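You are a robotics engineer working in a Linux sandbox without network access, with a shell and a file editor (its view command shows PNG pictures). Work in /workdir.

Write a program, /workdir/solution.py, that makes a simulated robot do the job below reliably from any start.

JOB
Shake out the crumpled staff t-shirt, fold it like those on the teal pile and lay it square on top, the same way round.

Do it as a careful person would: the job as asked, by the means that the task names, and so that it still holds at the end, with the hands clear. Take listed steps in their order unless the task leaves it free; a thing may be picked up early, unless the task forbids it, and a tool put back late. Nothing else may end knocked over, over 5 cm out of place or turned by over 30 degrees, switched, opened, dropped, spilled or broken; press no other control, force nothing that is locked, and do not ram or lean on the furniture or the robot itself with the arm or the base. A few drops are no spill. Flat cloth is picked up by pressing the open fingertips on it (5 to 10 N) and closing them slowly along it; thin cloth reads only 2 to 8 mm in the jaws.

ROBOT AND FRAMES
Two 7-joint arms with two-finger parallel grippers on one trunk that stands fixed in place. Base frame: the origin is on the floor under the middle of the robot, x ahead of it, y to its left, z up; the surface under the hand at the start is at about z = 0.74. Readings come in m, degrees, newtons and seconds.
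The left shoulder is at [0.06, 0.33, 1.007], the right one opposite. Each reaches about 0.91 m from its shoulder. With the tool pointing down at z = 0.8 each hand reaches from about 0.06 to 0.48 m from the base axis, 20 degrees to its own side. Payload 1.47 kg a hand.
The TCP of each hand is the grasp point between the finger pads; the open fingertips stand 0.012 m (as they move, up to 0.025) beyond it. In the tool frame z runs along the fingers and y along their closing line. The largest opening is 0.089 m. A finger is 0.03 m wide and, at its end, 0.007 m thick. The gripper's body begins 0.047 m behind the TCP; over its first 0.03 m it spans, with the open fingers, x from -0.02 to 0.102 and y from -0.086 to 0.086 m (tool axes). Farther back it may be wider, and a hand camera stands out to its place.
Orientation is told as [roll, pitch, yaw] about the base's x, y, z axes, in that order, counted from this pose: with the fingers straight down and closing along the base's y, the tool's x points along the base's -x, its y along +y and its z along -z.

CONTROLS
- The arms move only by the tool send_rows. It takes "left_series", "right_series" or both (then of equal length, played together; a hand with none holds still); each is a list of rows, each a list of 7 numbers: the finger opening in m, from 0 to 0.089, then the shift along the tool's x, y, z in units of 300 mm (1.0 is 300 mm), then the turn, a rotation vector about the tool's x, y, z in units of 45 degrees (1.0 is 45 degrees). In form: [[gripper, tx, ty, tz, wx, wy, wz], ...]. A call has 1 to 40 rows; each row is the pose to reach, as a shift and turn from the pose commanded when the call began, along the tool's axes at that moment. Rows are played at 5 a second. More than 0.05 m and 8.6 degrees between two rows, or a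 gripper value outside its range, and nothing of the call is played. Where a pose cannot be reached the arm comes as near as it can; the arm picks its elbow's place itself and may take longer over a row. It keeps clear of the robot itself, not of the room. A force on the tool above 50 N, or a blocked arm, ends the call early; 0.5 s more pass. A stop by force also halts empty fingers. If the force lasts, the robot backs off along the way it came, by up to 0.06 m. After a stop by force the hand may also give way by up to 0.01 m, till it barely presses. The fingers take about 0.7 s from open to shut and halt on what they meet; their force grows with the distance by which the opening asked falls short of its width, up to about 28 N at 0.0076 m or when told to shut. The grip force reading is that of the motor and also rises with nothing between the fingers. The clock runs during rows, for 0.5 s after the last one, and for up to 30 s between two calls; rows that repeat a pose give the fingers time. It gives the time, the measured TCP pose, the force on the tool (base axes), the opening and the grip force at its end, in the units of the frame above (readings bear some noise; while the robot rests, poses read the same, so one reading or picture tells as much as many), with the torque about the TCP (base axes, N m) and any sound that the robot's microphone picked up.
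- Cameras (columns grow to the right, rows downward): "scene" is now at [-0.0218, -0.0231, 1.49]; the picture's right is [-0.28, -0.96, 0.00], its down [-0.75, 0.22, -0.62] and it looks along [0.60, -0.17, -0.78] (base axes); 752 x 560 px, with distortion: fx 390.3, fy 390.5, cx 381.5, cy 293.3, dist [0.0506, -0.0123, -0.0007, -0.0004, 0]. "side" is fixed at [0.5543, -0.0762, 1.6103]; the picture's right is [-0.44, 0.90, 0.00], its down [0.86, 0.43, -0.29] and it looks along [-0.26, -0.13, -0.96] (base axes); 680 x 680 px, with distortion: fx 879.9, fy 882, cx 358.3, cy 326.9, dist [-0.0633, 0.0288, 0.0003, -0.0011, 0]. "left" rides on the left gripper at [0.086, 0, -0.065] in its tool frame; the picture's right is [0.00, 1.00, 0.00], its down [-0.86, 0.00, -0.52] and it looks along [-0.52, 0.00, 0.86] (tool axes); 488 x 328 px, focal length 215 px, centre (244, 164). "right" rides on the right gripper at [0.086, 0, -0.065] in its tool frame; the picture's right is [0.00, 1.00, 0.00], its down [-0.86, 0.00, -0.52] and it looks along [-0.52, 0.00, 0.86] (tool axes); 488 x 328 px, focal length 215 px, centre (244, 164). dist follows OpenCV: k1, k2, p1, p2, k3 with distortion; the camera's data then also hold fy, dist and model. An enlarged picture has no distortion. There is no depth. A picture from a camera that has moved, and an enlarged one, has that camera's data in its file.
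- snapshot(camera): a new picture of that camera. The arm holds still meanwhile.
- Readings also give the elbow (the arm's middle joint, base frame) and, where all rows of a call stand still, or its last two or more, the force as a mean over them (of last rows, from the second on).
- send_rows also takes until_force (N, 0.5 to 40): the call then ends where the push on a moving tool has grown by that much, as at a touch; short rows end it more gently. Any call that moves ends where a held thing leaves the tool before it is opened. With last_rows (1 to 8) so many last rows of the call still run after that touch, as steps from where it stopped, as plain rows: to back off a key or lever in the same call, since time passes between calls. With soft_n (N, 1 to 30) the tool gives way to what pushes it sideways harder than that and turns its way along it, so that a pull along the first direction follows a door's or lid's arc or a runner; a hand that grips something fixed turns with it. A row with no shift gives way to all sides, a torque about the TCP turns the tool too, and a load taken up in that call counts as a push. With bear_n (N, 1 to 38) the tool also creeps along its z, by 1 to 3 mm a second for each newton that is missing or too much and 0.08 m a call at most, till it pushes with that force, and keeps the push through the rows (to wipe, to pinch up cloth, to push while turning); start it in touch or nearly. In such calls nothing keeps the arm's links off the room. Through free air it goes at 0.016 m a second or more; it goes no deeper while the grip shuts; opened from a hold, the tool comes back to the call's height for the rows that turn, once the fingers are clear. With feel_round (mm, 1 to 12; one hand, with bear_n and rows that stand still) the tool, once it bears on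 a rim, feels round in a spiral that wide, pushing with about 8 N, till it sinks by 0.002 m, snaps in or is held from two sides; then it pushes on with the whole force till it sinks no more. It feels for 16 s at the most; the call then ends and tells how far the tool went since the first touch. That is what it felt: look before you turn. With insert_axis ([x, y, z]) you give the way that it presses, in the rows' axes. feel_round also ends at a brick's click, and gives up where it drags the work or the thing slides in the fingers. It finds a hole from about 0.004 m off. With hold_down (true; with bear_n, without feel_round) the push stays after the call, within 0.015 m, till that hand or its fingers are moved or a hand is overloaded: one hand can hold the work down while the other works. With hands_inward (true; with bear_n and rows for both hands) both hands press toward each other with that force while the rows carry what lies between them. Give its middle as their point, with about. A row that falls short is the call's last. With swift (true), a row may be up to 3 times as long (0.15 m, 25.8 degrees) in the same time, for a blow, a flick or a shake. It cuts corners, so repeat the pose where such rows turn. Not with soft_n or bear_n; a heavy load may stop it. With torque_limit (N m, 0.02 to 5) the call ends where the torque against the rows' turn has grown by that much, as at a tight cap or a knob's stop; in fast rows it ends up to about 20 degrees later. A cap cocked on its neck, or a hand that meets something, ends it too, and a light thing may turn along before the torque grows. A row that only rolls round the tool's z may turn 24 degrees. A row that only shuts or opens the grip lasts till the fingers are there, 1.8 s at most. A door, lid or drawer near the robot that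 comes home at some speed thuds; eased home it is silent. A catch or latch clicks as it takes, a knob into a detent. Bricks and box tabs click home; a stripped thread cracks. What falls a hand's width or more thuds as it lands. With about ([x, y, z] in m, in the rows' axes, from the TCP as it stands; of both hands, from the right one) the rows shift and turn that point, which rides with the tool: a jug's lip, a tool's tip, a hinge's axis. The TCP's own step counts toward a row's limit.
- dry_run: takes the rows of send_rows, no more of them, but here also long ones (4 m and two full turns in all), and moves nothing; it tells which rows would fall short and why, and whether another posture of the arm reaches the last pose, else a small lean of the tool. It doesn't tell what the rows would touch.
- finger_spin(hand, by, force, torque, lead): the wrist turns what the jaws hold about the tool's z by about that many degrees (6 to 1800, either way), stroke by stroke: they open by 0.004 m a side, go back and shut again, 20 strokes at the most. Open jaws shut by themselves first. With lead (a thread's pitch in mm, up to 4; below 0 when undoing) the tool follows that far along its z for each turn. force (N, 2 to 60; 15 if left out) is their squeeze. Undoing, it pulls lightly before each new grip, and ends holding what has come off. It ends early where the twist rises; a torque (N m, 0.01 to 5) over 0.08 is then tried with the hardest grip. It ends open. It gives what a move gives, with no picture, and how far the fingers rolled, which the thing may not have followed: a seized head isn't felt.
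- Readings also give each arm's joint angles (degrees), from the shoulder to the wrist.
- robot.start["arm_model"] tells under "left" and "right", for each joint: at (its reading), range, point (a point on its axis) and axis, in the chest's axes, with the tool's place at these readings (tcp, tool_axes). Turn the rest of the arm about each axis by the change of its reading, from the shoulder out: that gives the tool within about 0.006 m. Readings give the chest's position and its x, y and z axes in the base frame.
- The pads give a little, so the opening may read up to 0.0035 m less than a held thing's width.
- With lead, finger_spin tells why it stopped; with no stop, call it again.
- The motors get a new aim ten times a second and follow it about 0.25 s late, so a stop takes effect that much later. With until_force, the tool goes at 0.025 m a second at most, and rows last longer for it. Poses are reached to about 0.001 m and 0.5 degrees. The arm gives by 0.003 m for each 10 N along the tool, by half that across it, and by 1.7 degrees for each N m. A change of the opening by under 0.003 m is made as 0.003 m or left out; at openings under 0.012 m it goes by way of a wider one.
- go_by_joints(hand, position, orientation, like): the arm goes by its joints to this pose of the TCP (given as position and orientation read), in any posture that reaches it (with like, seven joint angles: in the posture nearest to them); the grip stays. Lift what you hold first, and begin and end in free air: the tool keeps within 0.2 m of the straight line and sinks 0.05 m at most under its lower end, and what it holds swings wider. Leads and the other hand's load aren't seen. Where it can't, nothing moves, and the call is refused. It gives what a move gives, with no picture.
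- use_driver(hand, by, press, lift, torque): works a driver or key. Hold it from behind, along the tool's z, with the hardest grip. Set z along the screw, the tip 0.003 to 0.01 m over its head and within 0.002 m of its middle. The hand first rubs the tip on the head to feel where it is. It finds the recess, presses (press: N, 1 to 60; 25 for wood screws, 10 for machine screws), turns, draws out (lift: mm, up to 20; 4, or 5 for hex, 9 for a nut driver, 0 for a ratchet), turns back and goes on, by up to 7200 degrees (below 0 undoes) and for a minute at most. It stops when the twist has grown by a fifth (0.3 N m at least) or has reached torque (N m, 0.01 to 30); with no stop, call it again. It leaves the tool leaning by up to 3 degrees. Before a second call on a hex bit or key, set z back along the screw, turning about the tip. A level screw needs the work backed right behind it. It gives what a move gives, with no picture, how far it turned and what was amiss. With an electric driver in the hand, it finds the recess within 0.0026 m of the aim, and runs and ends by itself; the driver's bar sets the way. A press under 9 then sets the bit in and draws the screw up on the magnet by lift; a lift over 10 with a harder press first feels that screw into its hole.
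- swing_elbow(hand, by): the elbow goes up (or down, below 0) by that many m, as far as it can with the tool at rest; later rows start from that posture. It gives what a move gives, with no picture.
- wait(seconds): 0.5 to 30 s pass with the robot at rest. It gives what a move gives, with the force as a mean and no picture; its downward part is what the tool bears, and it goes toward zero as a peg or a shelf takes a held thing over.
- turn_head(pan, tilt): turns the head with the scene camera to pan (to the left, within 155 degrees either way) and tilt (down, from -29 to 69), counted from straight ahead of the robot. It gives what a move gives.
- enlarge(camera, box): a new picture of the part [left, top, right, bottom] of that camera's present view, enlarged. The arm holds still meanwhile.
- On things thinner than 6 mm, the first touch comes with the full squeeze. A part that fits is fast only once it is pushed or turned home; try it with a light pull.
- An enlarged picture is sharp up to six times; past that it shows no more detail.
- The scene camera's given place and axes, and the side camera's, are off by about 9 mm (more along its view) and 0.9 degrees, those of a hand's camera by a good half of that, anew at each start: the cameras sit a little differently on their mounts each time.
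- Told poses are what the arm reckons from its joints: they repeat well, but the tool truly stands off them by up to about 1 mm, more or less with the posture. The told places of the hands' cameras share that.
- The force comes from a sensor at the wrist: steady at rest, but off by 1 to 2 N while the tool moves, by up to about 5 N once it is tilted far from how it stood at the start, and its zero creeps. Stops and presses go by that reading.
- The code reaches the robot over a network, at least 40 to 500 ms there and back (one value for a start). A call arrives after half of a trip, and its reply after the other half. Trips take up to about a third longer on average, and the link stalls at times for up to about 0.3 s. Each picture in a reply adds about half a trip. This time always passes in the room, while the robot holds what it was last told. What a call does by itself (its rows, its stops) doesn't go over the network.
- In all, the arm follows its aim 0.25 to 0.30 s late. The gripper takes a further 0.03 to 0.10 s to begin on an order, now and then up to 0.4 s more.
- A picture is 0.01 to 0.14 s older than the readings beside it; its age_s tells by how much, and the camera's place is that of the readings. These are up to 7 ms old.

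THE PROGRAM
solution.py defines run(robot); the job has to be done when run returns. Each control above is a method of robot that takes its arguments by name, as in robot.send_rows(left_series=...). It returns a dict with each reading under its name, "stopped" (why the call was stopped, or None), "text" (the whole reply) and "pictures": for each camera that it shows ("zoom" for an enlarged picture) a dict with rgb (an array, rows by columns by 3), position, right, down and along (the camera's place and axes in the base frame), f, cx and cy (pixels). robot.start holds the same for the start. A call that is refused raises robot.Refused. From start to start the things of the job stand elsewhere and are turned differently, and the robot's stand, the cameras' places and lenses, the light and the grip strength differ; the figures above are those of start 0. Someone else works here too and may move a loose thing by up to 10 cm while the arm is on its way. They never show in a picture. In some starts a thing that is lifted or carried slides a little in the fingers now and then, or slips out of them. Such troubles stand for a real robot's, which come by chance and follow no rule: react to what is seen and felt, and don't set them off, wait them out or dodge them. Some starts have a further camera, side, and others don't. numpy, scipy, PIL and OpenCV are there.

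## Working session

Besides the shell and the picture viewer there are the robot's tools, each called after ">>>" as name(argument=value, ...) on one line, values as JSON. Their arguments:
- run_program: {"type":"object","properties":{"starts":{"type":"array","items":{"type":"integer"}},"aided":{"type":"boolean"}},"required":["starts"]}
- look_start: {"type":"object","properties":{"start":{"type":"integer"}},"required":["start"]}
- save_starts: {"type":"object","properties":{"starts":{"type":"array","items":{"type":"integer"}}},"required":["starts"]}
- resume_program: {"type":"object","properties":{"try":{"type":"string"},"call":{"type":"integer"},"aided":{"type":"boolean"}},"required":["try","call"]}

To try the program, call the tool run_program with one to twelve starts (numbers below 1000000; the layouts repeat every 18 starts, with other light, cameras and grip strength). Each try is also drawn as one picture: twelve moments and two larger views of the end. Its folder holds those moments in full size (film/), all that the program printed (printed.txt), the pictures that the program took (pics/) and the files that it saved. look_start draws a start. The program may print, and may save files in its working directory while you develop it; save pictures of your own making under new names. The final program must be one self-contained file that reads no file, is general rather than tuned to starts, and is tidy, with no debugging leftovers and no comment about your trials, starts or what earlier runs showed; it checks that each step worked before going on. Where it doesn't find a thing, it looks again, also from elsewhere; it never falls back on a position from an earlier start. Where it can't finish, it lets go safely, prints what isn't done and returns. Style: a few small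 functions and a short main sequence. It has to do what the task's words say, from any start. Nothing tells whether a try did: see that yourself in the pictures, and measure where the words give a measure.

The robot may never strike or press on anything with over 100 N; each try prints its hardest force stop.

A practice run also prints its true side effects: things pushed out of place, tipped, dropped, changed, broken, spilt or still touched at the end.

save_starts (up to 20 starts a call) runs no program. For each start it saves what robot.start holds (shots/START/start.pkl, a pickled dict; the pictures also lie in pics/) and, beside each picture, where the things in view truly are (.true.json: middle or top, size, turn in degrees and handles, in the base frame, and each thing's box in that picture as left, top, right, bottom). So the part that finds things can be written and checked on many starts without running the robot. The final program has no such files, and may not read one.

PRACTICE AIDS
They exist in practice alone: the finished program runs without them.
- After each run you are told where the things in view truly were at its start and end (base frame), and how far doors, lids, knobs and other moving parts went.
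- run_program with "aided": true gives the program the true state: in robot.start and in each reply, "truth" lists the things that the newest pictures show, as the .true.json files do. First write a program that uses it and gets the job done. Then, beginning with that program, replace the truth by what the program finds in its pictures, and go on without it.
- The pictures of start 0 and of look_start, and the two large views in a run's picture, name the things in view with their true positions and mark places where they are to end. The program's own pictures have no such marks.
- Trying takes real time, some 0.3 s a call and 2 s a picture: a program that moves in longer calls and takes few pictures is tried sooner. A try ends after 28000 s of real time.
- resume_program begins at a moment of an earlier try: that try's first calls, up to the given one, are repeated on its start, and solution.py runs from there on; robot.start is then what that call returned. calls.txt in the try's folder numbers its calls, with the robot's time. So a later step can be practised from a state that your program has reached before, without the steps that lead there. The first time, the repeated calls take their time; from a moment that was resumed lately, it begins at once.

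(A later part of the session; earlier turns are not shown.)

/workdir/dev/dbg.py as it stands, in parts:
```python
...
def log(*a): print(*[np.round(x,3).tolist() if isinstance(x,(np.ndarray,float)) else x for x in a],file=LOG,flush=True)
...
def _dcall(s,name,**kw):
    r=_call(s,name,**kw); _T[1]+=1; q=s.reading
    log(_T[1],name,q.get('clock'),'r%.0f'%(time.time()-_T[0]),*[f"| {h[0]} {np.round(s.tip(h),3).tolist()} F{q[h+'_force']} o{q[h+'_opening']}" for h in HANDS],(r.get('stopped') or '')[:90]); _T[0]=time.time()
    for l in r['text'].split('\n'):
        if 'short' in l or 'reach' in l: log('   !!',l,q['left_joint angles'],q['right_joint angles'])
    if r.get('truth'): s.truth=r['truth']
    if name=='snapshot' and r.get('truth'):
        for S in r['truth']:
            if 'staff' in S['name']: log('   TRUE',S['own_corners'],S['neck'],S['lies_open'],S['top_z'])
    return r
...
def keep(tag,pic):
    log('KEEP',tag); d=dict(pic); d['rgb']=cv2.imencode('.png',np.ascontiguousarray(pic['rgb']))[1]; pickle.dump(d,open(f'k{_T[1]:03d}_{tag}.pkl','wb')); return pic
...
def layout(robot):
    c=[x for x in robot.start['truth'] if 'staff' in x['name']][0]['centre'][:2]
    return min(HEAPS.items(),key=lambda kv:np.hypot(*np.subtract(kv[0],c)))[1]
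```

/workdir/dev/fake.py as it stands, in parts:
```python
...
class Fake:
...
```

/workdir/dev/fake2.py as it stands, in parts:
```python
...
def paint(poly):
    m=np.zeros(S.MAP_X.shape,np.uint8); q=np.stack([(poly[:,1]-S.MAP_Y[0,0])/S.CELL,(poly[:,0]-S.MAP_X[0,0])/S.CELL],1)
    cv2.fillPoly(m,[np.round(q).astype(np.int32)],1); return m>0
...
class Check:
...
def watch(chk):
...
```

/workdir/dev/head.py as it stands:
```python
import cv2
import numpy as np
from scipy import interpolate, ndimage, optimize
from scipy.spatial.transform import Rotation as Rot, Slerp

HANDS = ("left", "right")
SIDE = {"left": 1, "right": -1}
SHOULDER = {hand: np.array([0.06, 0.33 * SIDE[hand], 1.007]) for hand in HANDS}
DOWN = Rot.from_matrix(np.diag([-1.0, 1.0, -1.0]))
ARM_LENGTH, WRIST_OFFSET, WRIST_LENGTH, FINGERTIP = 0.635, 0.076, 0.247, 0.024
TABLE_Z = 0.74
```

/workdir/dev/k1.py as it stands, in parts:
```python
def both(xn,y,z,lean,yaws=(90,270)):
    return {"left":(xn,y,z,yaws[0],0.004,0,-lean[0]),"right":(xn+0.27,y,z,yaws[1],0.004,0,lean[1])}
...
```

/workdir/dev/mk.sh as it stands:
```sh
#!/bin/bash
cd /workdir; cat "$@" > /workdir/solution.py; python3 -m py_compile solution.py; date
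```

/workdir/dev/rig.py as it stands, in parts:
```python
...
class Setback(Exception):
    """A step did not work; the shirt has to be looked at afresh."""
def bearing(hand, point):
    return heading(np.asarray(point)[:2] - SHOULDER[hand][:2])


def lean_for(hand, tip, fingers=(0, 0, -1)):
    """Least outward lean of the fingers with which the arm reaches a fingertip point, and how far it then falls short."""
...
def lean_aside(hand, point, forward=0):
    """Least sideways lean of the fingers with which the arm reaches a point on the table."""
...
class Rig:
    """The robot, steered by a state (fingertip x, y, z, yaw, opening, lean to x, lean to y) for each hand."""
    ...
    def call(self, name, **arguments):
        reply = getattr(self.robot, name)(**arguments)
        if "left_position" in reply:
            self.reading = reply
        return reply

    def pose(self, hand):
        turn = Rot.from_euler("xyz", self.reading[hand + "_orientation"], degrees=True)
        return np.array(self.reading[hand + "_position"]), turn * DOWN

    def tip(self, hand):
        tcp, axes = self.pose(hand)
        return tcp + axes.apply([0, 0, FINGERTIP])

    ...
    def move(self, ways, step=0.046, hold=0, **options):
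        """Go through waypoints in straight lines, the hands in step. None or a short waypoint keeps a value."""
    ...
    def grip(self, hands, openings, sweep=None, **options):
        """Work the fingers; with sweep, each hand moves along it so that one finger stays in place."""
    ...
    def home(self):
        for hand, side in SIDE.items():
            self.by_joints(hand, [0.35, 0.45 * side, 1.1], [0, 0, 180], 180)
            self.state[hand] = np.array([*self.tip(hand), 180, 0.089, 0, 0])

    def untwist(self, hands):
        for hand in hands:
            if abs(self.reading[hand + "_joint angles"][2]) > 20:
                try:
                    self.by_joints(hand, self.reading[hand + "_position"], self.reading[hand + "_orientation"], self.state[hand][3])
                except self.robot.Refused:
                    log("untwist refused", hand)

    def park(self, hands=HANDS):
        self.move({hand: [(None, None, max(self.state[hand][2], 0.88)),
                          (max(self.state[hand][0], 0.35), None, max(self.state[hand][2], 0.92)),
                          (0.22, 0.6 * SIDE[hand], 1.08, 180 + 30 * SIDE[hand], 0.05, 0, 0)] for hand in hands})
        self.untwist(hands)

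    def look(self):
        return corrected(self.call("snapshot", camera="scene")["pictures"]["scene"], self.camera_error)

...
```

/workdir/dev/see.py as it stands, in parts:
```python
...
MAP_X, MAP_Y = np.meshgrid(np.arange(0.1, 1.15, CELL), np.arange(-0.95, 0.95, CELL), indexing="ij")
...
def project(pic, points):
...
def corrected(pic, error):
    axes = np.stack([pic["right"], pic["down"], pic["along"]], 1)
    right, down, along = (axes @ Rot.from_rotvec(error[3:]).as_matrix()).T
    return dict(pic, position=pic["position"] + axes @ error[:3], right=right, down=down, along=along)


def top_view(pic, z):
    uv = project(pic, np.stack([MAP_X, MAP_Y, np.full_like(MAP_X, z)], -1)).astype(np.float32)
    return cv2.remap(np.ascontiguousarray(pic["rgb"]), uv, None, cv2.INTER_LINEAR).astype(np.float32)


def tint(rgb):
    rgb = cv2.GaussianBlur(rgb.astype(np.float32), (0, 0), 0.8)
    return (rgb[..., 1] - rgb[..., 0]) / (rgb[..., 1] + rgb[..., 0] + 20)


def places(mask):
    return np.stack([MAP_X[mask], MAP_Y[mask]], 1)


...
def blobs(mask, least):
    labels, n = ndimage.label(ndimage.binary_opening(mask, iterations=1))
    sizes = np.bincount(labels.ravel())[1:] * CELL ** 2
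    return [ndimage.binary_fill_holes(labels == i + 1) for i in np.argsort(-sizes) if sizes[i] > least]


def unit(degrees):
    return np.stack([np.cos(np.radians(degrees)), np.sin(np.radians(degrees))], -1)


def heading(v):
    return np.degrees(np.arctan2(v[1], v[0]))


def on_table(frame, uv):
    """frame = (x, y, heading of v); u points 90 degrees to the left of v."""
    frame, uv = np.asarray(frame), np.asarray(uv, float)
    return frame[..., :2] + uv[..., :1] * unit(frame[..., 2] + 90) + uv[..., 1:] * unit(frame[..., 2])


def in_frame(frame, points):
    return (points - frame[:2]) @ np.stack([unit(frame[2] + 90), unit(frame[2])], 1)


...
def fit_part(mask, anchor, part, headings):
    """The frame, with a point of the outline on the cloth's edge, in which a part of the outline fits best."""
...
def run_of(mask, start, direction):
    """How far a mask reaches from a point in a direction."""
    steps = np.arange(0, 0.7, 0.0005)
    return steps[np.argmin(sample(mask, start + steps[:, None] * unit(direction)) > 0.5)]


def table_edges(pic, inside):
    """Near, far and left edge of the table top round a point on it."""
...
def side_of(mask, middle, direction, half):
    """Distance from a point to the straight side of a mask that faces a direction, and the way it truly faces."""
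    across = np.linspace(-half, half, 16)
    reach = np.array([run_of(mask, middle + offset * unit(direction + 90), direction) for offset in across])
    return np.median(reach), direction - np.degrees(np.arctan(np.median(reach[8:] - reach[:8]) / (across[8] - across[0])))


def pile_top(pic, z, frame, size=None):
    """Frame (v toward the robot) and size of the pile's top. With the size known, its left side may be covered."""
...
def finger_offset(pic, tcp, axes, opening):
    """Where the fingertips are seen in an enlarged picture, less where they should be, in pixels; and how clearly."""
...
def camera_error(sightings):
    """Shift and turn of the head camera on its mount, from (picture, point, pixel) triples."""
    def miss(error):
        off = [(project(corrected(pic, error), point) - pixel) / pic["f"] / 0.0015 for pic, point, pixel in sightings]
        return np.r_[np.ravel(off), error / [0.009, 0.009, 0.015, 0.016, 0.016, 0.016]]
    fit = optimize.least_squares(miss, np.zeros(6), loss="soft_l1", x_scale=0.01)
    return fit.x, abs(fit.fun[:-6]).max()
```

```bash
cd /workdir && cp dev/steps.py dev/steps12.py && cat > dev/steps.py <<'EOF'

# ---------------------------------------------------------------- steps
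def calibrate(rig, pic):
    """Find how the head camera sits on its mount by looking at the fingertips."""
    sightings = []
    for x, y in ((0.34, 0.2), (0.58, 0.2)):
        rig.move({hand: [(x, y * side, 0.93, 180 + 25 * side, 0.089)] for hand, side in SIDE.items()})
        for hand in HANDS:
            tcp, axes = rig.pose(hand)
            zoom = rig.zoom(pic, rig.tip(hand), 60)
            offset, contrast = finger_offset(zoom, tcp, axes.as_matrix(), rig.reading[hand + "_opening"])
            log("cal", offset, contrast)
            if contrast > 0.15:
                sightings.append((zoom, rig.tip(hand), project(zoom, rig.tip(hand)) + offset))
    error, miss = camera_error(sightings)
    log("camera", error, miss, len(sightings))
    if abs(error).max() < 0.06:
        rig.camera_error = error


class Scene:
    """The table's edges and the pile."""

    def __init__(self, rig):
        pic = keep("scene", rig.look())
        self.top = TABLE_Z + 0.039
        found = blobs(tint(top_view(pic, self.top)) > 0.06, 0.01)[:2]
        pile, heap = sorted(found, key=lambda mask: places(mask)[:, 1].mean())
        self.pile, self.size = pile_top(pic, self.top, np.r_[places(pile).mean(0), 180])
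        self.near, self.far, self.left = table_edges(pic, places(heap).mean(0))
        self.home = self.pile[:2].copy()
        self.work = np.array([np.clip(self.pile[0], 0.45, 0.56), np.interp(self.pile[0], [0.41, 0.61], [-0.18, -0.25])])
        log("scene", self.pile, self.size, self.near, self.far, self.left)

    @property
    def right(self):
        """Where the free part of the table ends at the pile."""
        return self.pile[1] + self.size[0] / 2 + 0.01

    def find_pile(self, pic):
        self.pile, _ = pile_top(pic, self.top, self.pile, self.size)
        log("pile", self.pile)

    def cloth(self, pic, z=TABLE_Z + 0.004):
        """The shirt on the free part of the table, and its print."""
        teal = tint(top_view(pic, z)) > 0.06
        found = blobs(teal & (MAP_Y > self.right + 0.005) & (MAP_Y < self.left + 0.1), 0.005)
        if not found:
            raise Setback("no shirt in view")
        return found[0], ndimage.binary_erosion(found[0], iterations=10) & ~teal


def pair(x, y, z, span, turn=0.0, yaw=(180, 180), lean=0):
    """Waypoints for both hands, a span apart on a line that is turned from the y axis."""
    return {hand: (*(np.array([x, y]) + SIDE[hand] * span / 2 * unit(turn + 90)), z, yaw[i] + turn, None, lean, 0)
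            for i, hand in enumerate(HANDS)}


def together(rig, *pairs, **options):
    return rig.move({hand: [both[hand] for both in pairs] for hand in HANDS}, **options)


def let_go(rig, hands=HANDS, opening=0.06):
    rig.grip(hands, [opening])
    rig.park(hands)


def jaw_yaw(hand, point, closing):
    """Yaw whose jaws close along the given heading, or across the lean where the tool has to lean."""
    middle = 180 + bearing(hand, point)
    if lean_for(hand, np.array([*point, TABLE_Z]))[0].magnitude() > 0.03:
        return middle
    return middle + (closing - middle) % 180 - 90


def pinch(rig, spots, z=TABLE_Z + 0.012, sweep=None):
    """Press the open fingers on the cloth and close them; spots: for each hand (point, yaw, opening, lean to y)."""
    rig.move({hand: [(max(point[0], 0.36), point[1], z + 0.12, yaw, opening, 0, lean)]
              for hand, (point, yaw, opening, lean) in spots.items()})
    rig.untwist(spots)
    rig.move({hand: [(*point, z + 0.04), (None, None, z)] for hand, (point, *_) in spots.items()})
    shares = np.array([1] * 4 + [0.66, 0.33, 0] if sweep is None else [1] * 4 + list(np.linspace(1, 0, 7)) + [0, 0])
    rig.grip(spots, {hand: shares * spot[2] for hand, spot in spots.items()}, sweep, bear_n=7)


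def loose_tip(mask):
    """Chooses the point that sticks out farthest from the bulk of the cloth."""
    disc = cv2.getStructuringElement(cv2.MORPH_ELLIPSE, (41, 41))
    core = cv2.morphologyEx(mask.astype(np.uint8), cv2.MORPH_OPEN, disc) > 0
    return places(mask)[np.argmax(ndimage.distance_transform_edt(~core)[mask])]


def farthest(*weighted):
    """Chooses the point of a mask that is farthest from some (weight, point) pairs."""
    def choose(mask):
        points = places(mask)
        return points[np.argmax(sum(weight * np.linalg.norm(points - point[:2], axis=1) for weight, point in weighted))]
    return choose


ANY_TIP = {"left": loose_tip}
BOTH_SLEEVES = {hand: farthest((1, np.array([0, -10 * side]))) for hand, side in SIDE.items()}
OTHER_SLEEVE = {"left": BOTH_SLEEVES["right"]}


def tip_spot(hand, mask, tip, depth):
    """Where and how to pinch just inside a tip of the cloth."""
    points = places(mask)
    inward = points[np.linalg.norm(points - tip, axis=1) < 0.05].mean(0) - tip
    point = tip + depth * inward / np.linalg.norm(inward)
    return point, jaw_yaw(hand, point, heading(inward) + 90), 0.05, 0


def take(rig, scene, choosers):
    """Pinch the tips of the cloth that the choosers pick; after a miss, look again and pinch farther in."""
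    for depth in (0.022, 0.032, 0.045):
        mask, _ = scene.cloth(keep("take", rig.look()))
        try:
            return pinch(rig, {hand: tip_spot(hand, mask, choose(mask), depth) for hand, choose in choosers.items()})
        except Setback as reason:
            log("missed", reason)
            let_go(rig, list(choosers))
    raise Setback("the fingers get no hold on the shirt")


def draw_out(rig, scene):
    """Hang the shirt from the left hand, lay it out as a rope and take its other end."""
    high = np.array([max(scene.near + 0.15, 0.42), scene.right + 0.17, 1.53])
    while lean_for("left", high)[1] > -0.01:
        high[1] += 0.01
    x, y, z = high
    rig.move({"left": [(None, None, max(rig.state["left"][2], 0.95)), (x, y + 0.2, 1.3, 180, None, 0, 0), high]})
    rig.move({"left": [(x, y + 0.02, z - 0.07), high] * 2}, step=0.08, swift=True, hold=3)
    rig.move({"left": [(x, y + 0.1, z - 0.07), (x, y + 0.68, 0.9)]})
    take(rig, scene, {"right": farthest((1, rig.tip("left")))})


def shake_out(rig, scene):
    """Stretch the shirt between the hands, shake it, draw it away onto the table and let go; gives where they held it."""
    x, y, z = max(scene.near + 0.18, 0.42), min(scene.right + 0.43, scene.left - 0.27), TABLE_Z + 0.6
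    span = min(rig.span() - 0.02, 0.7)
    rig.move({hand: [(None, None, 0.9), pair(x, y, z, span)[hand]] for hand in HANDS})
    together(rig, pair(x, y, z, 0.82), until_force=3.5)
    span = rig.span() - 0.015
    log("span", span)
    together(rig, *[pair(x + dx, y, z + dx / 2, span - 0.02) for dx in (0.06, -0.06) * 2 + (0,)], step=0.14, swift=True)
    end = max(scene.near + 0.45, 0.8)
    start = max(end - 0.58, 0.26)
    together(rig, pair(start, y, z, span), hold=4)
    together(rig, pair(start + 0.14, y, TABLE_Z + 0.47, span), pair(end - 0.04, y, TABLE_Z + 0.06, span, lean=30),
             pair(end, y, TABLE_Z + 0.018, span, lean=30))
    held = {hand: rig.tip(hand) for hand in HANDS}
    let_go(rig)
    return held


def spread(rig, scene, choosers):
    """Shake the shirt out, changing holds till it was held by both sleeves and lies flat; gives the frame of its body."""
    changing, keeping, repeat = "right", "left", False
    for _ in range(5):
        take(rig, scene, choosers)
        if "right" not in choosers:
            draw_out(rig, scene)
        held = shake_out(rig, scene)
        mask, _ = scene.cloth(keep("lay", rig.look()))
        frame, gap = fit_part(mask, 0.695, V > 0.485, range(150, 211, 3))
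        seam = max(0.11 + run_of(~mask, on_table(frame, (u, 0.585)), frame[2] + 180) for u in (0.256, -0.256))
        log("hem", frame, gap, seam)
        if gap < 0.008 and seam > 0.4:
            return frame
        choosers = {hand: farthest((1, held[other]), (-0.5, held[hand])) for hand, other in (HANDS, HANDS[::-1])}
        repeat = gap < 0.009 and not repeat
        if not repeat:
            choosers[changing] = farthest((1, held[keeping]), (0.6, held[changing]))
            changing, keeping = keeping, changing
    raise Setback("the shirt does not come to lie flat")


def fold_in_half(rig, scene, frame, P):
    """Lift the shirt by its side seams at half length and lay it down doubled, the collar far and on top."""
    yaw, turn = (270, 90), frame[2] - 180
    left, right = on_table(frame, [(-0.22, P["mid"]), (0.22, P["mid"])])
    pinch(rig, {"left": (left, yaw[0] + turn, 0.04, 0), "right": (right, yaw[1] + turn, 0.04, 0)})
    span, (x, y) = rig.span() + 0.004, (left + right) / 2
    fold, aim = max(scene.near + 0.015, 0.26), min(scene.work[1] + 0.44, scene.left - 0.25)
    start = min(fold + 0.52, 0.855, scene.far - 0.11)

    def at(x, height, slack=0):
        return pair(x, aim, TABLE_Z + height, span - slack, 0, yaw)
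    together(rig, pair(x, y, TABLE_Z + 0.1, span, turn, yaw), at(0.62, 0.45))
    together(rig, *[at(0.62 + dx, 0.45 + dx / 2, 0.01) for dx in (0.04, -0.04, 0)], step=0.1, swift=True, hold=3)
    together(rig, at(start - 0.03, 0.41), at(start, 0.39), step=[0.035, 0.015], hold=6)
    keep("hang", rig.look())
    together(rig, at(start - P["fast"], 0.39 - 0.63 * P["fast"]), at(fold + 0.06, 0.055), at(fold + 0.012, 0.015),
             step=[P["step"], 0.046, 0.03], swift=True)
    let_go(rig, opening=0.04)
    log("half target", fold, aim, start)


def slide_pile(rig, scene, goal):
    """Push the pile sideways with the right hand's open fingers."""
    way = goal - scene.pile[:2]
    side = np.sign(way[1])
    way[0] = np.clip(way[0], -0.15 * abs(way[1]), 0.15 * abs(way[1]))
    step = way / abs(way[1])
    touch = scene.pile[:2] + (0.012, 0) - (scene.size[0] / 2 + 0.025) * step

    def at(point, height=0):
        aside = lean_aside("right", point)
        return *point, TABLE_Z - 0.007 + 0.0003 * abs(aside) + height, 180 - 90 * side, 0.089, 0, aside
    rig.move({"right": [at(touch - 0.03 * step, 0.16)]})
    rig.untwist(["right"])
    rig.move({"right": [at(touch - 0.03 * step)]})
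    rig.move({"right": [at(touch + share * way) for share in (0.3, 0.6, 1)]}, step=0.025)
    rig.move({"right": [at(touch + way - 0.02 * step, height) for height in (0.003, 0.16)]})
    rig.park(["right"])
    scene.pile[:2] += way


def side_line(scene, pic, P):
    """The ends of the line along which the doubled shirt's right side is to be folded under."""
    mask, printed = scene.cloth(pic, TABLE_Z + 0.006)
    log("print", printed.sum())
    middle = np.median(places(printed), axis=0) if printed.sum() > 20 else places(mask).mean(0)
    frame = np.r_[middle, side_of(mask, middle, 180, 0.15)[1]]
    ends = []
    for u, turn in zip(P["u"], (0, 180)):
        point = on_table(frame, (u, 0))
        ends.append(point + run_of(mask, point, frame[2] + turn) * unit(frame[2] + turn))
    log("line", frame, *ends)
    return ends, frame[2] - 180


def fold_sides(rig, scene, ends, along, P):
    """Hang the doubled shirt from that line and drape it on the pile so that both sides come to lie under the middle."""
    inward, width = unit(along), P["bite"] + 0.015
    near, far = ends[0] + P["inset"] * inward, ends[1] - (P["bite"] - width / 2) * inward
    aside = max(lean_aside("right", far), P["aside"])
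    log("aside", aside)
    pinch(rig, {"left": (near, 180 + along, 0.04, 0), "right": (far, 270 + along, width, aside)},
          TABLE_Z + 0.016, {"left": 0 * inward, "right": -inward})
    span, inset = (rig.tip("right") - rig.tip("left"))[:2] @ inward + P["pull"], (rig.tip("left")[:2] - ends[0]) @ inward
    rig.move({hand: [(None, None, TABLE_Z + 0.06)] for hand in HANDS}, step=0.025)
    keep("up", rig.look())
    v = scene.size[1] / 2 - inset + P["dv"]

    def at(u, height, left, right):
        return {"left": (*on_table(scene.pile, (u, v)), scene.top + height, scene.pile[2], None, 0, -left),
                "right": (*on_table(scene.pile, (u + P["u"][1] - P["u"][0], v - span)), scene.top + height, scene.pile[2] + 90, None, 0, right)}
    u = in_frame(scene.pile, near)[0]
    together(rig, at(u - 0.08, 0.25, 15, 30), at(u, 0.52, 30, 30))
    together(rig, *[at(u + du, 0.52 - du / 2, 30, 30) for du in (0.04, -0.04) * 2 + (0,)], step=0.1, swift=True, hold=3)
    keep("hang2", rig.look())
    land = P["land"]
    together(rig, at(land + 0.12, 0.495, *P["lean"][0]), step=0.035, hold=3)
    keep("hang3", rig.look())
    together(rig, at(land, 0.382, *P["lean"][1]), at(land - 0.128, 0.263, 25, 30), at(P["end"] - 0.05, 0.07, 22, 33),
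             at(P["end"], 0.025, 20, 33), step=0.025)
    keep("down", rig.look())
    rig.grip(HANDS, [0.03])
    rig.move({hand: [(None, None, scene.top + 0.1), (None, scene.pile[1] + 0.1 + 0.1 * SIDE[hand], 1.0)] for hand in HANDS})
    rig.park()


def take_off_pile(rig, scene):
    """Lift the shirt off the pile by its shoulders and lay it open on the table."""
    for u, v in ((0.1, -0.12), (0.09, -0.09)):
        try:
            pinch(rig, {hand: (on_table(scene.pile, (-side * u, v)), 180 + 90 * side, 0.04, -15 * side)
                        for hand, side in SIDE.items()}, scene.top + 0.03)
            return shake_out(rig, scene)
        except Setback as reason:
            log("missed", reason)
            let_go(rig)
    raise Setback("the shirt does not come off the pile")
EOF
python3 - <<'EOF'
import re
s=open('/workdir/dev/dbg.py').read()
s=s.replace("log('   TRUE',S['own_corners'],S['neck'],S['lies_open'],S['top_z'])","log('   TRUE',S['own_corners'],S['neck'],S['lies_open'],S['top_z'],'C',S['corners'],S['centre'])\n            else: log('   OTHER',S['name'],S['centre'],S.get('yaw'))")
open('/workdir/dev/dbg.py','w').write(s)
EOF
cat > dev/e9.py <<'EOF'
def run(robot):
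    g=Rig(robot); k=layout(robot); L=[4,11,6,16,2,9,8,12,5,1,3,13]; i=L.index(k)
    mid,bite=[(0.35,0.04),(0.36,0.05),(0.36,0.06)][i%3]; f=i//3%2
    P=dict(inset=0.010,mid=mid,bite=bite,aside=(36,48)[i%2],step=(.08,.11)[f],fast=(0.15,0.21)[f],land=-0.035,pull=0.003,u=(0.138,0.128),end=0.118,dv=0.008,lean=[(55,60),(40,45)])
    log(k,P)
    try:
        g.home(); g.call('turn_head',pan=0,tilt=56); calibrate(g,g.look()); g.park()
        sc=Scene(g)
        fr=spread(g,sc,ANY_TIP); fold_in_half(g,sc,fr,P); keep('half',g.look())
        slide_pile(g,sc,sc.work); pic=keep('pushed',g.look()); sc.find_pile(pic)
        fold_sides(g,sc,*side_line(sc,pic,P),P)
        pic=keep('done',g.look()); keep('dz',corrected(g.zoom(pic,[*sc.pile[:2],sc.top],115),g.camera_error))
        if g.reading['clock']<225 and i%4<3:
            take_off_pile(g,sc); keep('off',g.look())
        else:
            slide_pile(g,sc,sc.home); pic=keep('end',g.look()); keep('ez',corrected(g.zoom(pic,[*sc.pile[:2],sc.top],115),g.camera_error))
    except Exception as e:
        log(traceback.format_exc()); print('EXC',repr(e)[:150]); keep('exc',g.look())
EOF
cat > /tmp/w/t.py <<'EOF'
exec(open('/workdir/dev/fake2.py').read())
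for k in eval(sys.argv[1]) if len(sys.argv)>1 else [5,6,16,3,2,13,9,8,12]:
    r=fake.Fake(k); px,py=S.PILE[k]; chk=Check(); old=watch(chk); S.Rig.wall=px+0.465
    S.calibrate=lambda g,p: None; S.layout=lambda r: k
    def init(s,rig):
        s.top=0.779; s.pile=np.array([px-0.015,py,180.]); s.size=np.array([0.264,0.335]); s.near,s.far,s.left=px-0.23,px+0.47,py+1.024
        s.home=s.pile[:2].copy(); s.work=np.array([np.clip(s.pile[0],0.45,0.56),np.interp(s.pile[0],[0.41,0.61],[-0.18,-0.25])]); global SC; SC=s
    S.Scene.__init__=init
    S.Scene.find_pile=lambda s,p: None
    xe=px-0.235; yc=py+0.572; end=max(xe+0.45,0.8)
    def rect(fr,w,l): return S.on_table(np.array(fr),[(-w,-l),(w,-l),(w,l),(-w,l)])
    def seq():
        yield rect([xe+0.25,py+0.48,0],0.12,0.12); yield rect([xe+0.2,yc,0],0.3,0.06)
        d=np.array([(end+.02,yc+.38),(end+.02,yc-.38),(end-.2,yc-.15),(end-.2,yc-.24),(end-.36,yc-.24),(end-.33,yc+.1)]); yield d; yield d
        sh=S.on_table(np.array([end+0.19,yc,180]),S.EDGE); sh[:,0]=np.minimum(sh[:,0],end+0.02); yield sh
        while 1: yield rect([max(xe+0.015,0.26)+0.17,min(SC.work[1]+0.44,SC.left-0.25),180],0.24,0.17)
    it=seq()
    def cloth(s,pic,z=0): m=paint(next(it)); return m,m
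    S.Scene.cloth=cloth
    r.r['clock']=-100 if len(sys.argv)>2 else 0
    S.run(r); S.Rig.play=old; print(k,r.r['clock'],{a:round(float(v),3) for a,v in chk.w.items() if v<0.01 and a[0]!='base'},[l for l in open('log.txt') if 'aside' in l][-1:])
EOF
dev/mk.sh dev/head.py dev/see.py dev/rig.py dev/steps.py dev/dbg.py dev/e9.py; cat dev/fake.py; cd /tmp/w && python3 t.py "[5,6,16,3,2,13,9,8,12,4,11,1]" 1
```

```text
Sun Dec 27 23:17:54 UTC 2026
"""kinematic stand-in: checks row limits only"""
import numpy as np, pickle, json
from scipy.spatial.transform import Rotation as Rot
R0=np.diag([-1.,1.,-1.])
class Fake:
    class Refused(Exception): pass
    def __init__(s,k):
        s.start=pickle.load(open(f'/workdir/shots/{k}/start.pkl','rb')); s.start['truth']=json.load(open(f'/workdir/shots/{k}/pics/000_scene.true.json'))['things']
        s.r=dict(s.start); s.r['text']=''
    def _r(s): return dict(s.r)
    def send_rows(s,left_series=None,right_series=None,swift=False,**kw):
        n=0
        for h,rows in (('left',left_series),('right',right_series)):
            if rows is None: continue
            rows=np.array(rows); n=len(rows); assert 1<=n<=40
            p=np.vstack([[0,0,0],rows[:,1:4]*0.3]); w=Rot.from_rotvec(np.vstack([[0,0,0],rows[:,4:]*np.pi/4])); k=3 if swift else 1
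            assert np.linalg.norm(np.diff(p,axis=0),axis=1).max()<=0.05*k,np.linalg.norm(np.diff(p,axis=0),axis=1)
            assert np.degrees((w[:-1].inv()*w[1:]).magnitude()).max()<=8.6*k
            Q=Rot.from_euler('xyz',s.r[h+'_orientation'],degrees=True).as_matrix()@R0
            s.r[h+'_position']=(np.array(s.r[h+'_position'])+Q@p[-1]).tolist(); s.r[h+'_orientation']=Rot.from_matrix(Q@w[-1].as_matrix()@R0.T).as_euler('xyz',degrees=True).tolist()
            s.r[h+'_opening']=max(rows[-1,0],0.004)
        s.r['clock']=round(s.r['clock']+n*0.2+0.7,1); return s._r()
    def go_by_joints(s,hand,position,orientation,like=None):
        s.r[hand+'_position']=position; s.r[hand+'_orientation']=orientation; return s._r()
    def turn_head(s,**k): return s._r()
    def wait(s,**k): return s._r()
    def snapshot(s,camera): return s._r()
    def enlarge(s,camera,box): r=s._r(); r['pictures']={'zoom':s.r['pictures'][camera]}; return r
5 76.0 {('wall', 'take'): -0.023, ('wall', 'shake_out'): -0.023} ['aside 36\n']
6 74.0 {('wall', 'take'): 0.001, ('reach', 'shake_out'): 0.006, ('wall', 'shake_out'): 0.001, ('reach', 'let_go'): 0.006} ['aside 36\n']
16 60.7 {('wall', 'take'): -0.016, ('wall', 'shake_out'): -0.016} ['aside 48\n']
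3 76.2 {} ['aside 36\n']
2 76.6 {} ['aside 36\n']
13 63.1 {} ['aside 48\n']
9 77.4 {} ['aside 48\n']
8 79.4 {} ['aside 36\n']
12 64.7 {} ['aside 48\n']
4 76.0 {('wall', 'take'): -0.023, ('wall', 'shake_out'): -0.023} ['aside 36\n']
11 76.4 {('wall', 'take'): -0.022, ('wall', 'shake_out'): -0.021} ['aside 48\n']
1 75.6 {('wall', 'take'): -0.023, ('wall', 'shake_out'): -0.023} ['aside 48\n']
```

```bash
cd /workdir && python3 - <<'EOF'
s=open('dev/steps.py').read()
a=s.index("def jaw_yaw"); b=s.index("def pinch")
s=s[:a]+s[b:]
s=s.replace('''(point, yaw, opening, lean to y)."""
    rig.move({hand: [(max(point[0], 0.36), point[1], z + 0.12, yaw, opening, 0, lean)]
              for hand, (point, yaw, opening, lean) in spots.items()})''','''(point, yaw, opening, lean to x, lean to y)."""
    rig.move({hand: [(max(point[0], 0.36), point[1], z + 0.12, *rest)] for hand, (point, *rest) in spots.items()})''')
s=s.replace('''def tip_spot(hand, mask, tip, depth):
    """Where and how to pinch just inside a tip of the cloth."""''','''def tip_spot(scene, hand, mask, tip, depth):
    """Where and how to pinch just inside a tip of the cloth. A tool that has to lean closes across its lean."""''')
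s=s.replace('''    return point, jaw_yaw(hand, point, heading(inward) + 90), 0.05, 0
''','''    outward, lean = bearing(hand, point), 30 * (point[0] > scene.far - 0.15)
    upright = not lean and lean_for(hand, np.r_[point, TABLE_Z])[0].magnitude() < 0.03
    turn = (heading(inward) + 90 - outward) % 180 - 90 if upright else 0
    return point, 180 + outward + turn, 0.05, *(lean * unit(outward))
''')
s=s.replace("tip_spot(hand, mask, choose","tip_spot(scene, hand, mask, choose")
s=s.replace("yaw[0] + turn, 0.04, 0)","yaw[0] + turn, 0.04, 0, 0)").replace("yaw[1] + turn, 0.04, 0)","yaw[1] + turn, 0.04, 0, 0)")
s=s.replace("(near, 180 + along, 0.04, 0)","(near, 180 + along, 0.04, 0, 0)").replace("width, aside)}","width, 0, aside)}").replace("0.04, -15 * side)","0.04, 0, -15 * side)")
open('dev/steps.py','w').write(s)
EOF
dev/mk.sh dev/head.py dev/see.py dev/rig.py dev/steps.py dev/dbg.py dev/e9.py; cd /tmp/w && python3 t.py "[5,6,16,3,2,13,9,8,12,4,11,1]" 1
```

```text
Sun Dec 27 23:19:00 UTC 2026
5 76.0 {} ['aside 36\n']
6 74.0 {('wall', 'take'): 0.001, ('reach', 'shake_out'): 0.006, ('wall', 'shake_out'): 0.001, ('reach', 'let_go'): 0.006} ['aside 36\n']
16 60.7 {('wall', 'take'): 0.004, ('wall', 'shake_out'): 0.004} ['aside 48\n']
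3 76.2 {} ['aside 36\n']
2 76.6 {} ['aside 36\n']
13 63.1 {} ['aside 48\n']
9 77.4 {} ['aside 48\n']
8 79.4 {} ['aside 36\n']
12 64.7 {} ['aside 48\n']
4 76.0 {} ['aside 36\n']
11 76.4 {} ['aside 48\n']
1 75.6 {} ['aside 48\n']
```

>>> run_program(starts=[58,65,60,70,56,63,62,66,59,55,57,67], aided=true)

```text
start 58: the program ran to its end; ended at 266 s after 99 calls; force stops 0; side effects: shirt pile was pushed out of place; picture: runs/013_start58/film.png
truly, at the start (base frame, m): teal staff t-shirt middle [0.467, 0.002, 0.782], its own corners (two of the hem, then the upper outer ends) [[0.433, 0.055, 0.742], [0.376, -0.005, 0.741], [0.511, -0.056, 0.741], [0.354, 0.105, 0.741]], the middle of its top edge [0.494, 0.009, 0.748], 13% lying open; folded teal t-shirt middle [0.425, -0.424, 0.769], turned -89.0 degrees
truly, at the end (base frame, m): teal staff t-shirt middle [0.56, 0.333, 0.752], its own corners (two of the hem, then the upper outer ends) [[0.372, 0.493, 0.742], [0.239, 0.207, 0.75], [0.687, 0.2, 0.741], [0.659, 0.437, 0.742]], the middle of its top edge [0.804, 0.334, 0.742], 49% lying open
EXC Setback('the shirt does not come off the pile')

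start 65: the program ran to its end; ended at 282 s after 97 calls; force stops 0; side effects: shirt pile was pushed out of place; picture: runs/013_start65/film.png
truly, at the start (base frame, m): teal staff t-shirt middle [0.472, -0.066, 0.782], its own corners (two of the hem, then the upper outer ends) [[0.471, -0.003, 0.742], [0.391, -0.024, 0.741], [0.479, -0.137, 0.741], [0.43, 0.082, 0.741]], the middle of its top edge [0.499, -0.073, 0.748], 13% lying open; folded teal t-shirt middle [0.425, -0.524, 0.769], turned -89.0 degrees; folded teal t-shirt middle [0.431, -0.532, 0.749], turned -91.0 degrees
truly, at the end (base frame, m): teal staff t-shirt middle [0.604, 0.209, 0.753], its own corners (two of the hem, then the upper outer ends) [[0.341, 0.378, 0.742], [0.281, 0.126, 0.759], [0.692, 0.102, 0.741], [0.682, 0.31, 0.757]], the middle of its top edge [0.794, 0.208, 0.742], 50% lying open

start 60: the program ran to its end; ended at 38 s after 19 calls; force stops 0; side effects: none; picture: runs/013_start60/film.png
truly, at the start (base frame, m): teal staff t-shirt middle [0.416, 0.263, 0.782], its own corners (two of the hem, then the upper outer ends) [[0.39, 0.32, 0.742], [0.325, 0.269, 0.741], [0.452, 0.2, 0.741], [0.319, 0.382, 0.741]], the middle of its top edge [0.444, 0.267, 0.748], 13% lying open; folded teal t-shirt middle [0.425, -0.224, 0.769], turned -89.0 degrees; folded teal t-shirt middle [0.431, -0.232, 0.749], turned -91.0 degrees
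truly, at the end (base frame, m): teal staff t-shirt middle [0.401, 0.064, 0.775], its own corners (two of the hem, then the upper outer ends) [[0.484, 0.108, 0.748], [0.418, 0.167, 0.741], [0.515, 0.026, 0.741], [0.222, 0.065, 0.741]], the middle of its top edge [0.365, 0.06, 0.765], 16% lying open
EXC Setback('the left hand holds no cloth')

start 70: the program ran to its end; ended at 264 s after 99 calls; force stops 0; side effects: none; picture: runs/013_start70/film.png
truly, at the start (base frame, m): teal staff t-shirt middle [0.493, 0.122, 0.782], its own corners (two of the hem, then the upper outer ends) [[0.459, 0.175, 0.742], [0.402, 0.115, 0.741], [0.536, 0.064, 0.741], [0.38, 0.226, 0.741]], the middle of its top edge [0.52, 0.129, 0.748], 13% lying open; folded teal t-shirt middle [0.425, -0.324, 0.769], turned -89.0 degrees; folded teal t-shirt middle [0.431, -0.332, 0.749], turned -91.0 degrees
truly, at the end (base frame, m): teal staff t-shirt middle [0.373, -0.326, 0.794], its own corners (two of the hem, then the upper outer ends) [[0.474, -0.39, 0.781], [0.522, -0.373, 0.781], [0.428, -0.265, 0.792], [0.405, -0.403, 0.78]], the middle of its top edge [0.554, -0.315, 0.784], 25% lying open

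start 56: the program ran to its end; ended at 275 s after 99 calls; force stops 0; side effects: shirt pile was pushed out of place; picture: runs/013_start56/film.png
truly, at the start (base frame, m): teal staff t-shirt middle [0.503, -0.037, 0.782], its own corners (two of the hem, then the upper outer ends) [[0.492, 0.025, 0.742], [0.417, -0.007, 0.741], [0.52, -0.107, 0.741], [0.44, 0.103, 0.741]], the middle of its top edge [0.53, -0.041, 0.748], 13% lying open; folded teal t-shirt middle [0.475, -0.524, 0.769], turned -89.0 degrees; folded teal t-shirt middle [0.481, -0.532, 0.749], turned -91.0 degrees
truly, at the end (base frame, m): teal staff t-shirt middle [0.555, 0.212, 0.753], its own corners (two of the hem, then the upper outer ends) [[0.358, 0.285, 0.742], [0.312, 0.097, 0.742], [0.679, 0.107, 0.756], [0.56, 0.37, 0.767]], the middle of its top edge [0.767, 0.215, 0.742], 48% lying open

start 63: the program ran to its end; ended at 269 s after 105 calls; force stops 0; side effects: shirt pile was pushed out of place; picture: runs/013_start63/film.png
truly, at the start (base frame, m): teal staff t-shirt middle [0.536, -0.155, 0.782], its own corners (two of the hem, then the upper outer ends) [[0.505, -0.101, 0.742], [0.445, -0.158, 0.741], [0.577, -0.215, 0.741], [0.429, -0.046, 0.741]], the middle of its top edge [0.563, -0.15, 0.748], 13% lying open
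truly, at the end (base frame, m): teal staff t-shirt middle [0.695, 0.211, 0.758], its own corners (two of the hem, then the upper outer ends) [[0.722, 0.259, 0.755], [0.802, 0.096, 0.741], [0.64, 0.063, 0.754], [0.659, 0.298, 0.745]], the middle of its top edge [0.841, 0.228, 0.743], 27% lying open

start 62: the program ran to its end; ended at 256 s after 88 calls; force stops 0; side effects: shirt pile was pushed out of place; picture: runs/013_start62/film.png
truly, at the start (base frame, m): teal staff t-shirt middle [0.634, -0.169, 0.782], its own corners (two of the hem, then the upper outer ends) [[0.621, -0.107, 0.742], [0.547, -0.143, 0.741], [0.655, -0.238, 0.741], [0.565, -0.032, 0.741]], the middle of its top edge [0.662, -0.171, 0.748], 13% lying open; folded teal t-shirt middle [0.575, -0.574, 0.769], turned -89.0 degrees; folded teal t-shirt middle [0.581, -0.582, 0.749], turned -91.0 degrees
truly, at the end (base frame, m): teal staff t-shirt middle [0.647, 0.17, 0.753], its own corners (two of the hem, then the upper outer ends) [[0.554, 0.055, 0.742], [0.771, 0.098, 0.741], [0.655, 0.058, 0.741], [0.633, 0.361, 0.742]], the middle of its top edge [0.86, 0.203, 0.742], 39% lying open

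start 66: the program ran to its end; ended at 220 s after 85 calls; force stops 0; side effects: none; picture: runs/013_start66/film.png
truly, at the start (base frame, m): teal staff t-shirt middle [0.654, -0.165, 0.782], its own corners (two of the hem, then the upper outer ends) [[0.649, -0.102, 0.742], [0.57, -0.128, 0.741], [0.664, -0.236, 0.741], [0.604, -0.02, 0.741]], the middle of its top edge [0.68, -0.171, 0.748], 13% lying open
truly, at the end (base frame, m): teal staff t-shirt middle [0.576, -0.633, 0.795], its own corners (two of the hem, then the upper outer ends) [[0.663, -0.688, 0.783], [0.681, -0.702, 0.781], [0.609, -0.634, 0.793], [0.646, -0.697, 0.784]], the middle of its top edge [0.757, -0.636, 0.781], 28% lying open

start 59: the program ran to its end; ended at 304 s after 114 calls; force stops 0; side effects: none; picture: runs/013_start59/film.png
truly, at the start (base frame, m): teal staff t-shirt middle [0.495, 0.028, 0.782], its own corners (two of the hem, then the upper outer ends) [[0.47, 0.086, 0.742], [0.404, 0.037, 0.741], [0.528, -0.036, 0.741], [0.401, 0.15, 0.741]], the middle of its top edge [0.522, 0.031, 0.748], 13% lying open; folded teal t-shirt middle [0.425, -0.424, 0.769], turned -89.0 degrees; folded teal t-shirt middle [0.431, -0.432, 0.749], turned -91.0 degrees
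truly, at the end (base frame, m): teal staff t-shirt middle [0.415, -0.434, 0.792], its own corners (two of the hem, then the upper outer ends) [[0.583, -0.363, 0.781], [0.562, -0.495, 0.78], [0.475, -0.42, 0.793], [0.47, -0.484, 0.78]], the middle of its top edge [0.581, -0.425, 0.784], 27% lying open; folded teal t-shirt middle [0.432, -0.429, 0.769], turned -89.0 degrees; folded teal t-shirt middle [0.44, -0.428, 0.749], turned -91.0 degrees

start 55: the program ran to its end; ended at 266 s after 97 calls; force stops 0; side effects: shirt pile was pushed out of place; picture: runs/013_start55/film.png
truly, at the start (base frame, m): teal staff t-shirt middle [0.449, 0.064, 0.782], its own corners (two of the hem, then the upper outer ends) [[0.41, 0.114, 0.742], [0.36, 0.048, 0.741], [0.498, 0.012, 0.741], [0.326, 0.156, 0.741]], the middle of its top edge [0.475, 0.074, 0.748], 13% lying open; folded teal t-shirt middle [0.425, -0.424, 0.769], turned -89.0 degrees; folded teal t-shirt middle [0.431, -0.432, 0.749], turned -91.0 degrees
truly, at the end (base frame, m): teal staff t-shirt middle [0.516, 0.341, 0.752], its own corners (two of the hem, then the upper outer ends) [[0.346, 0.351, 0.741], [0.326, 0.242, 0.742], [0.624, 0.193, 0.754], [0.553, 0.435, 0.766]], the middle of its top edge [0.773, 0.329, 0.742], 49% lying open
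EXC Setback('the shirt does not come off the pile')

start 57: the program ran to its end; ended at 276 s after 97 calls; force stops 0; side effects: none; picture: runs/013_start57/film.png
truly, at the start (base frame, m): teal staff t-shirt middle [0.511, -0.049, 0.782], its own corners (two of the hem, then the upper outer ends) [[0.499, 0.013, 0.742], [0.424, -0.022, 0.741], [0.53, -0.118, 0.741], [0.445, 0.09, 0.741]], the middle of its top edge [0.539, -0.052, 0.748], 13% lying open
truly, at the end (base frame, m): teal staff t-shirt middle [0.434, -0.478, 0.794], its own corners (two of the hem, then the upper outer ends) [[0.551, -0.489, 0.787], [0.564, -0.535, 0.781], [0.504, -0.446, 0.791], [0.513, -0.528, 0.78]], the middle of its top edge [0.621, -0.482, 0.781], 28% lying open; folded teal t-shirt middle [0.472, -0.478, 0.769], turned -89.0 degrees; folded teal t-shirt middle [0.479, -0.477, 0.749], turned -91.0 degrees

start 67: the program ran to its end; ended at 200 s after 84 calls; force stops 0; side effects: none; picture: runs/013_start67/film.png
truly, at the start (base frame, m): teal staff t-shirt middle [0.557, -0.032, 0.782], its own corners (two of the hem, then the upper outer ends) [[0.527, 0.024, 0.742], [0.466, -0.033, 0.741], [0.597, -0.092, 0.741], [0.451, 0.079, 0.741]], the middle of its top edge [0.584, -0.026, 0.748], 13% lying open; folded teal t-shirt middle [0.525, -0.474, 0.769], turned -89.0 degrees; folded teal t-shirt middle [0.531, -0.482, 0.749], turned -91.0 degrees
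truly, at the end (base frame, m): teal staff t-shirt middle [0.496, -0.47, 0.797], its own corners (two of the hem, then the upper outer ends) [[0.578, -0.515, 0.79], [0.601, -0.547, 0.781], [0.572, -0.462, 0.788], [0.555, -0.516, 0.78]], the middle of its top edge [0.672, -0.481, 0.784], 28% lying open
```

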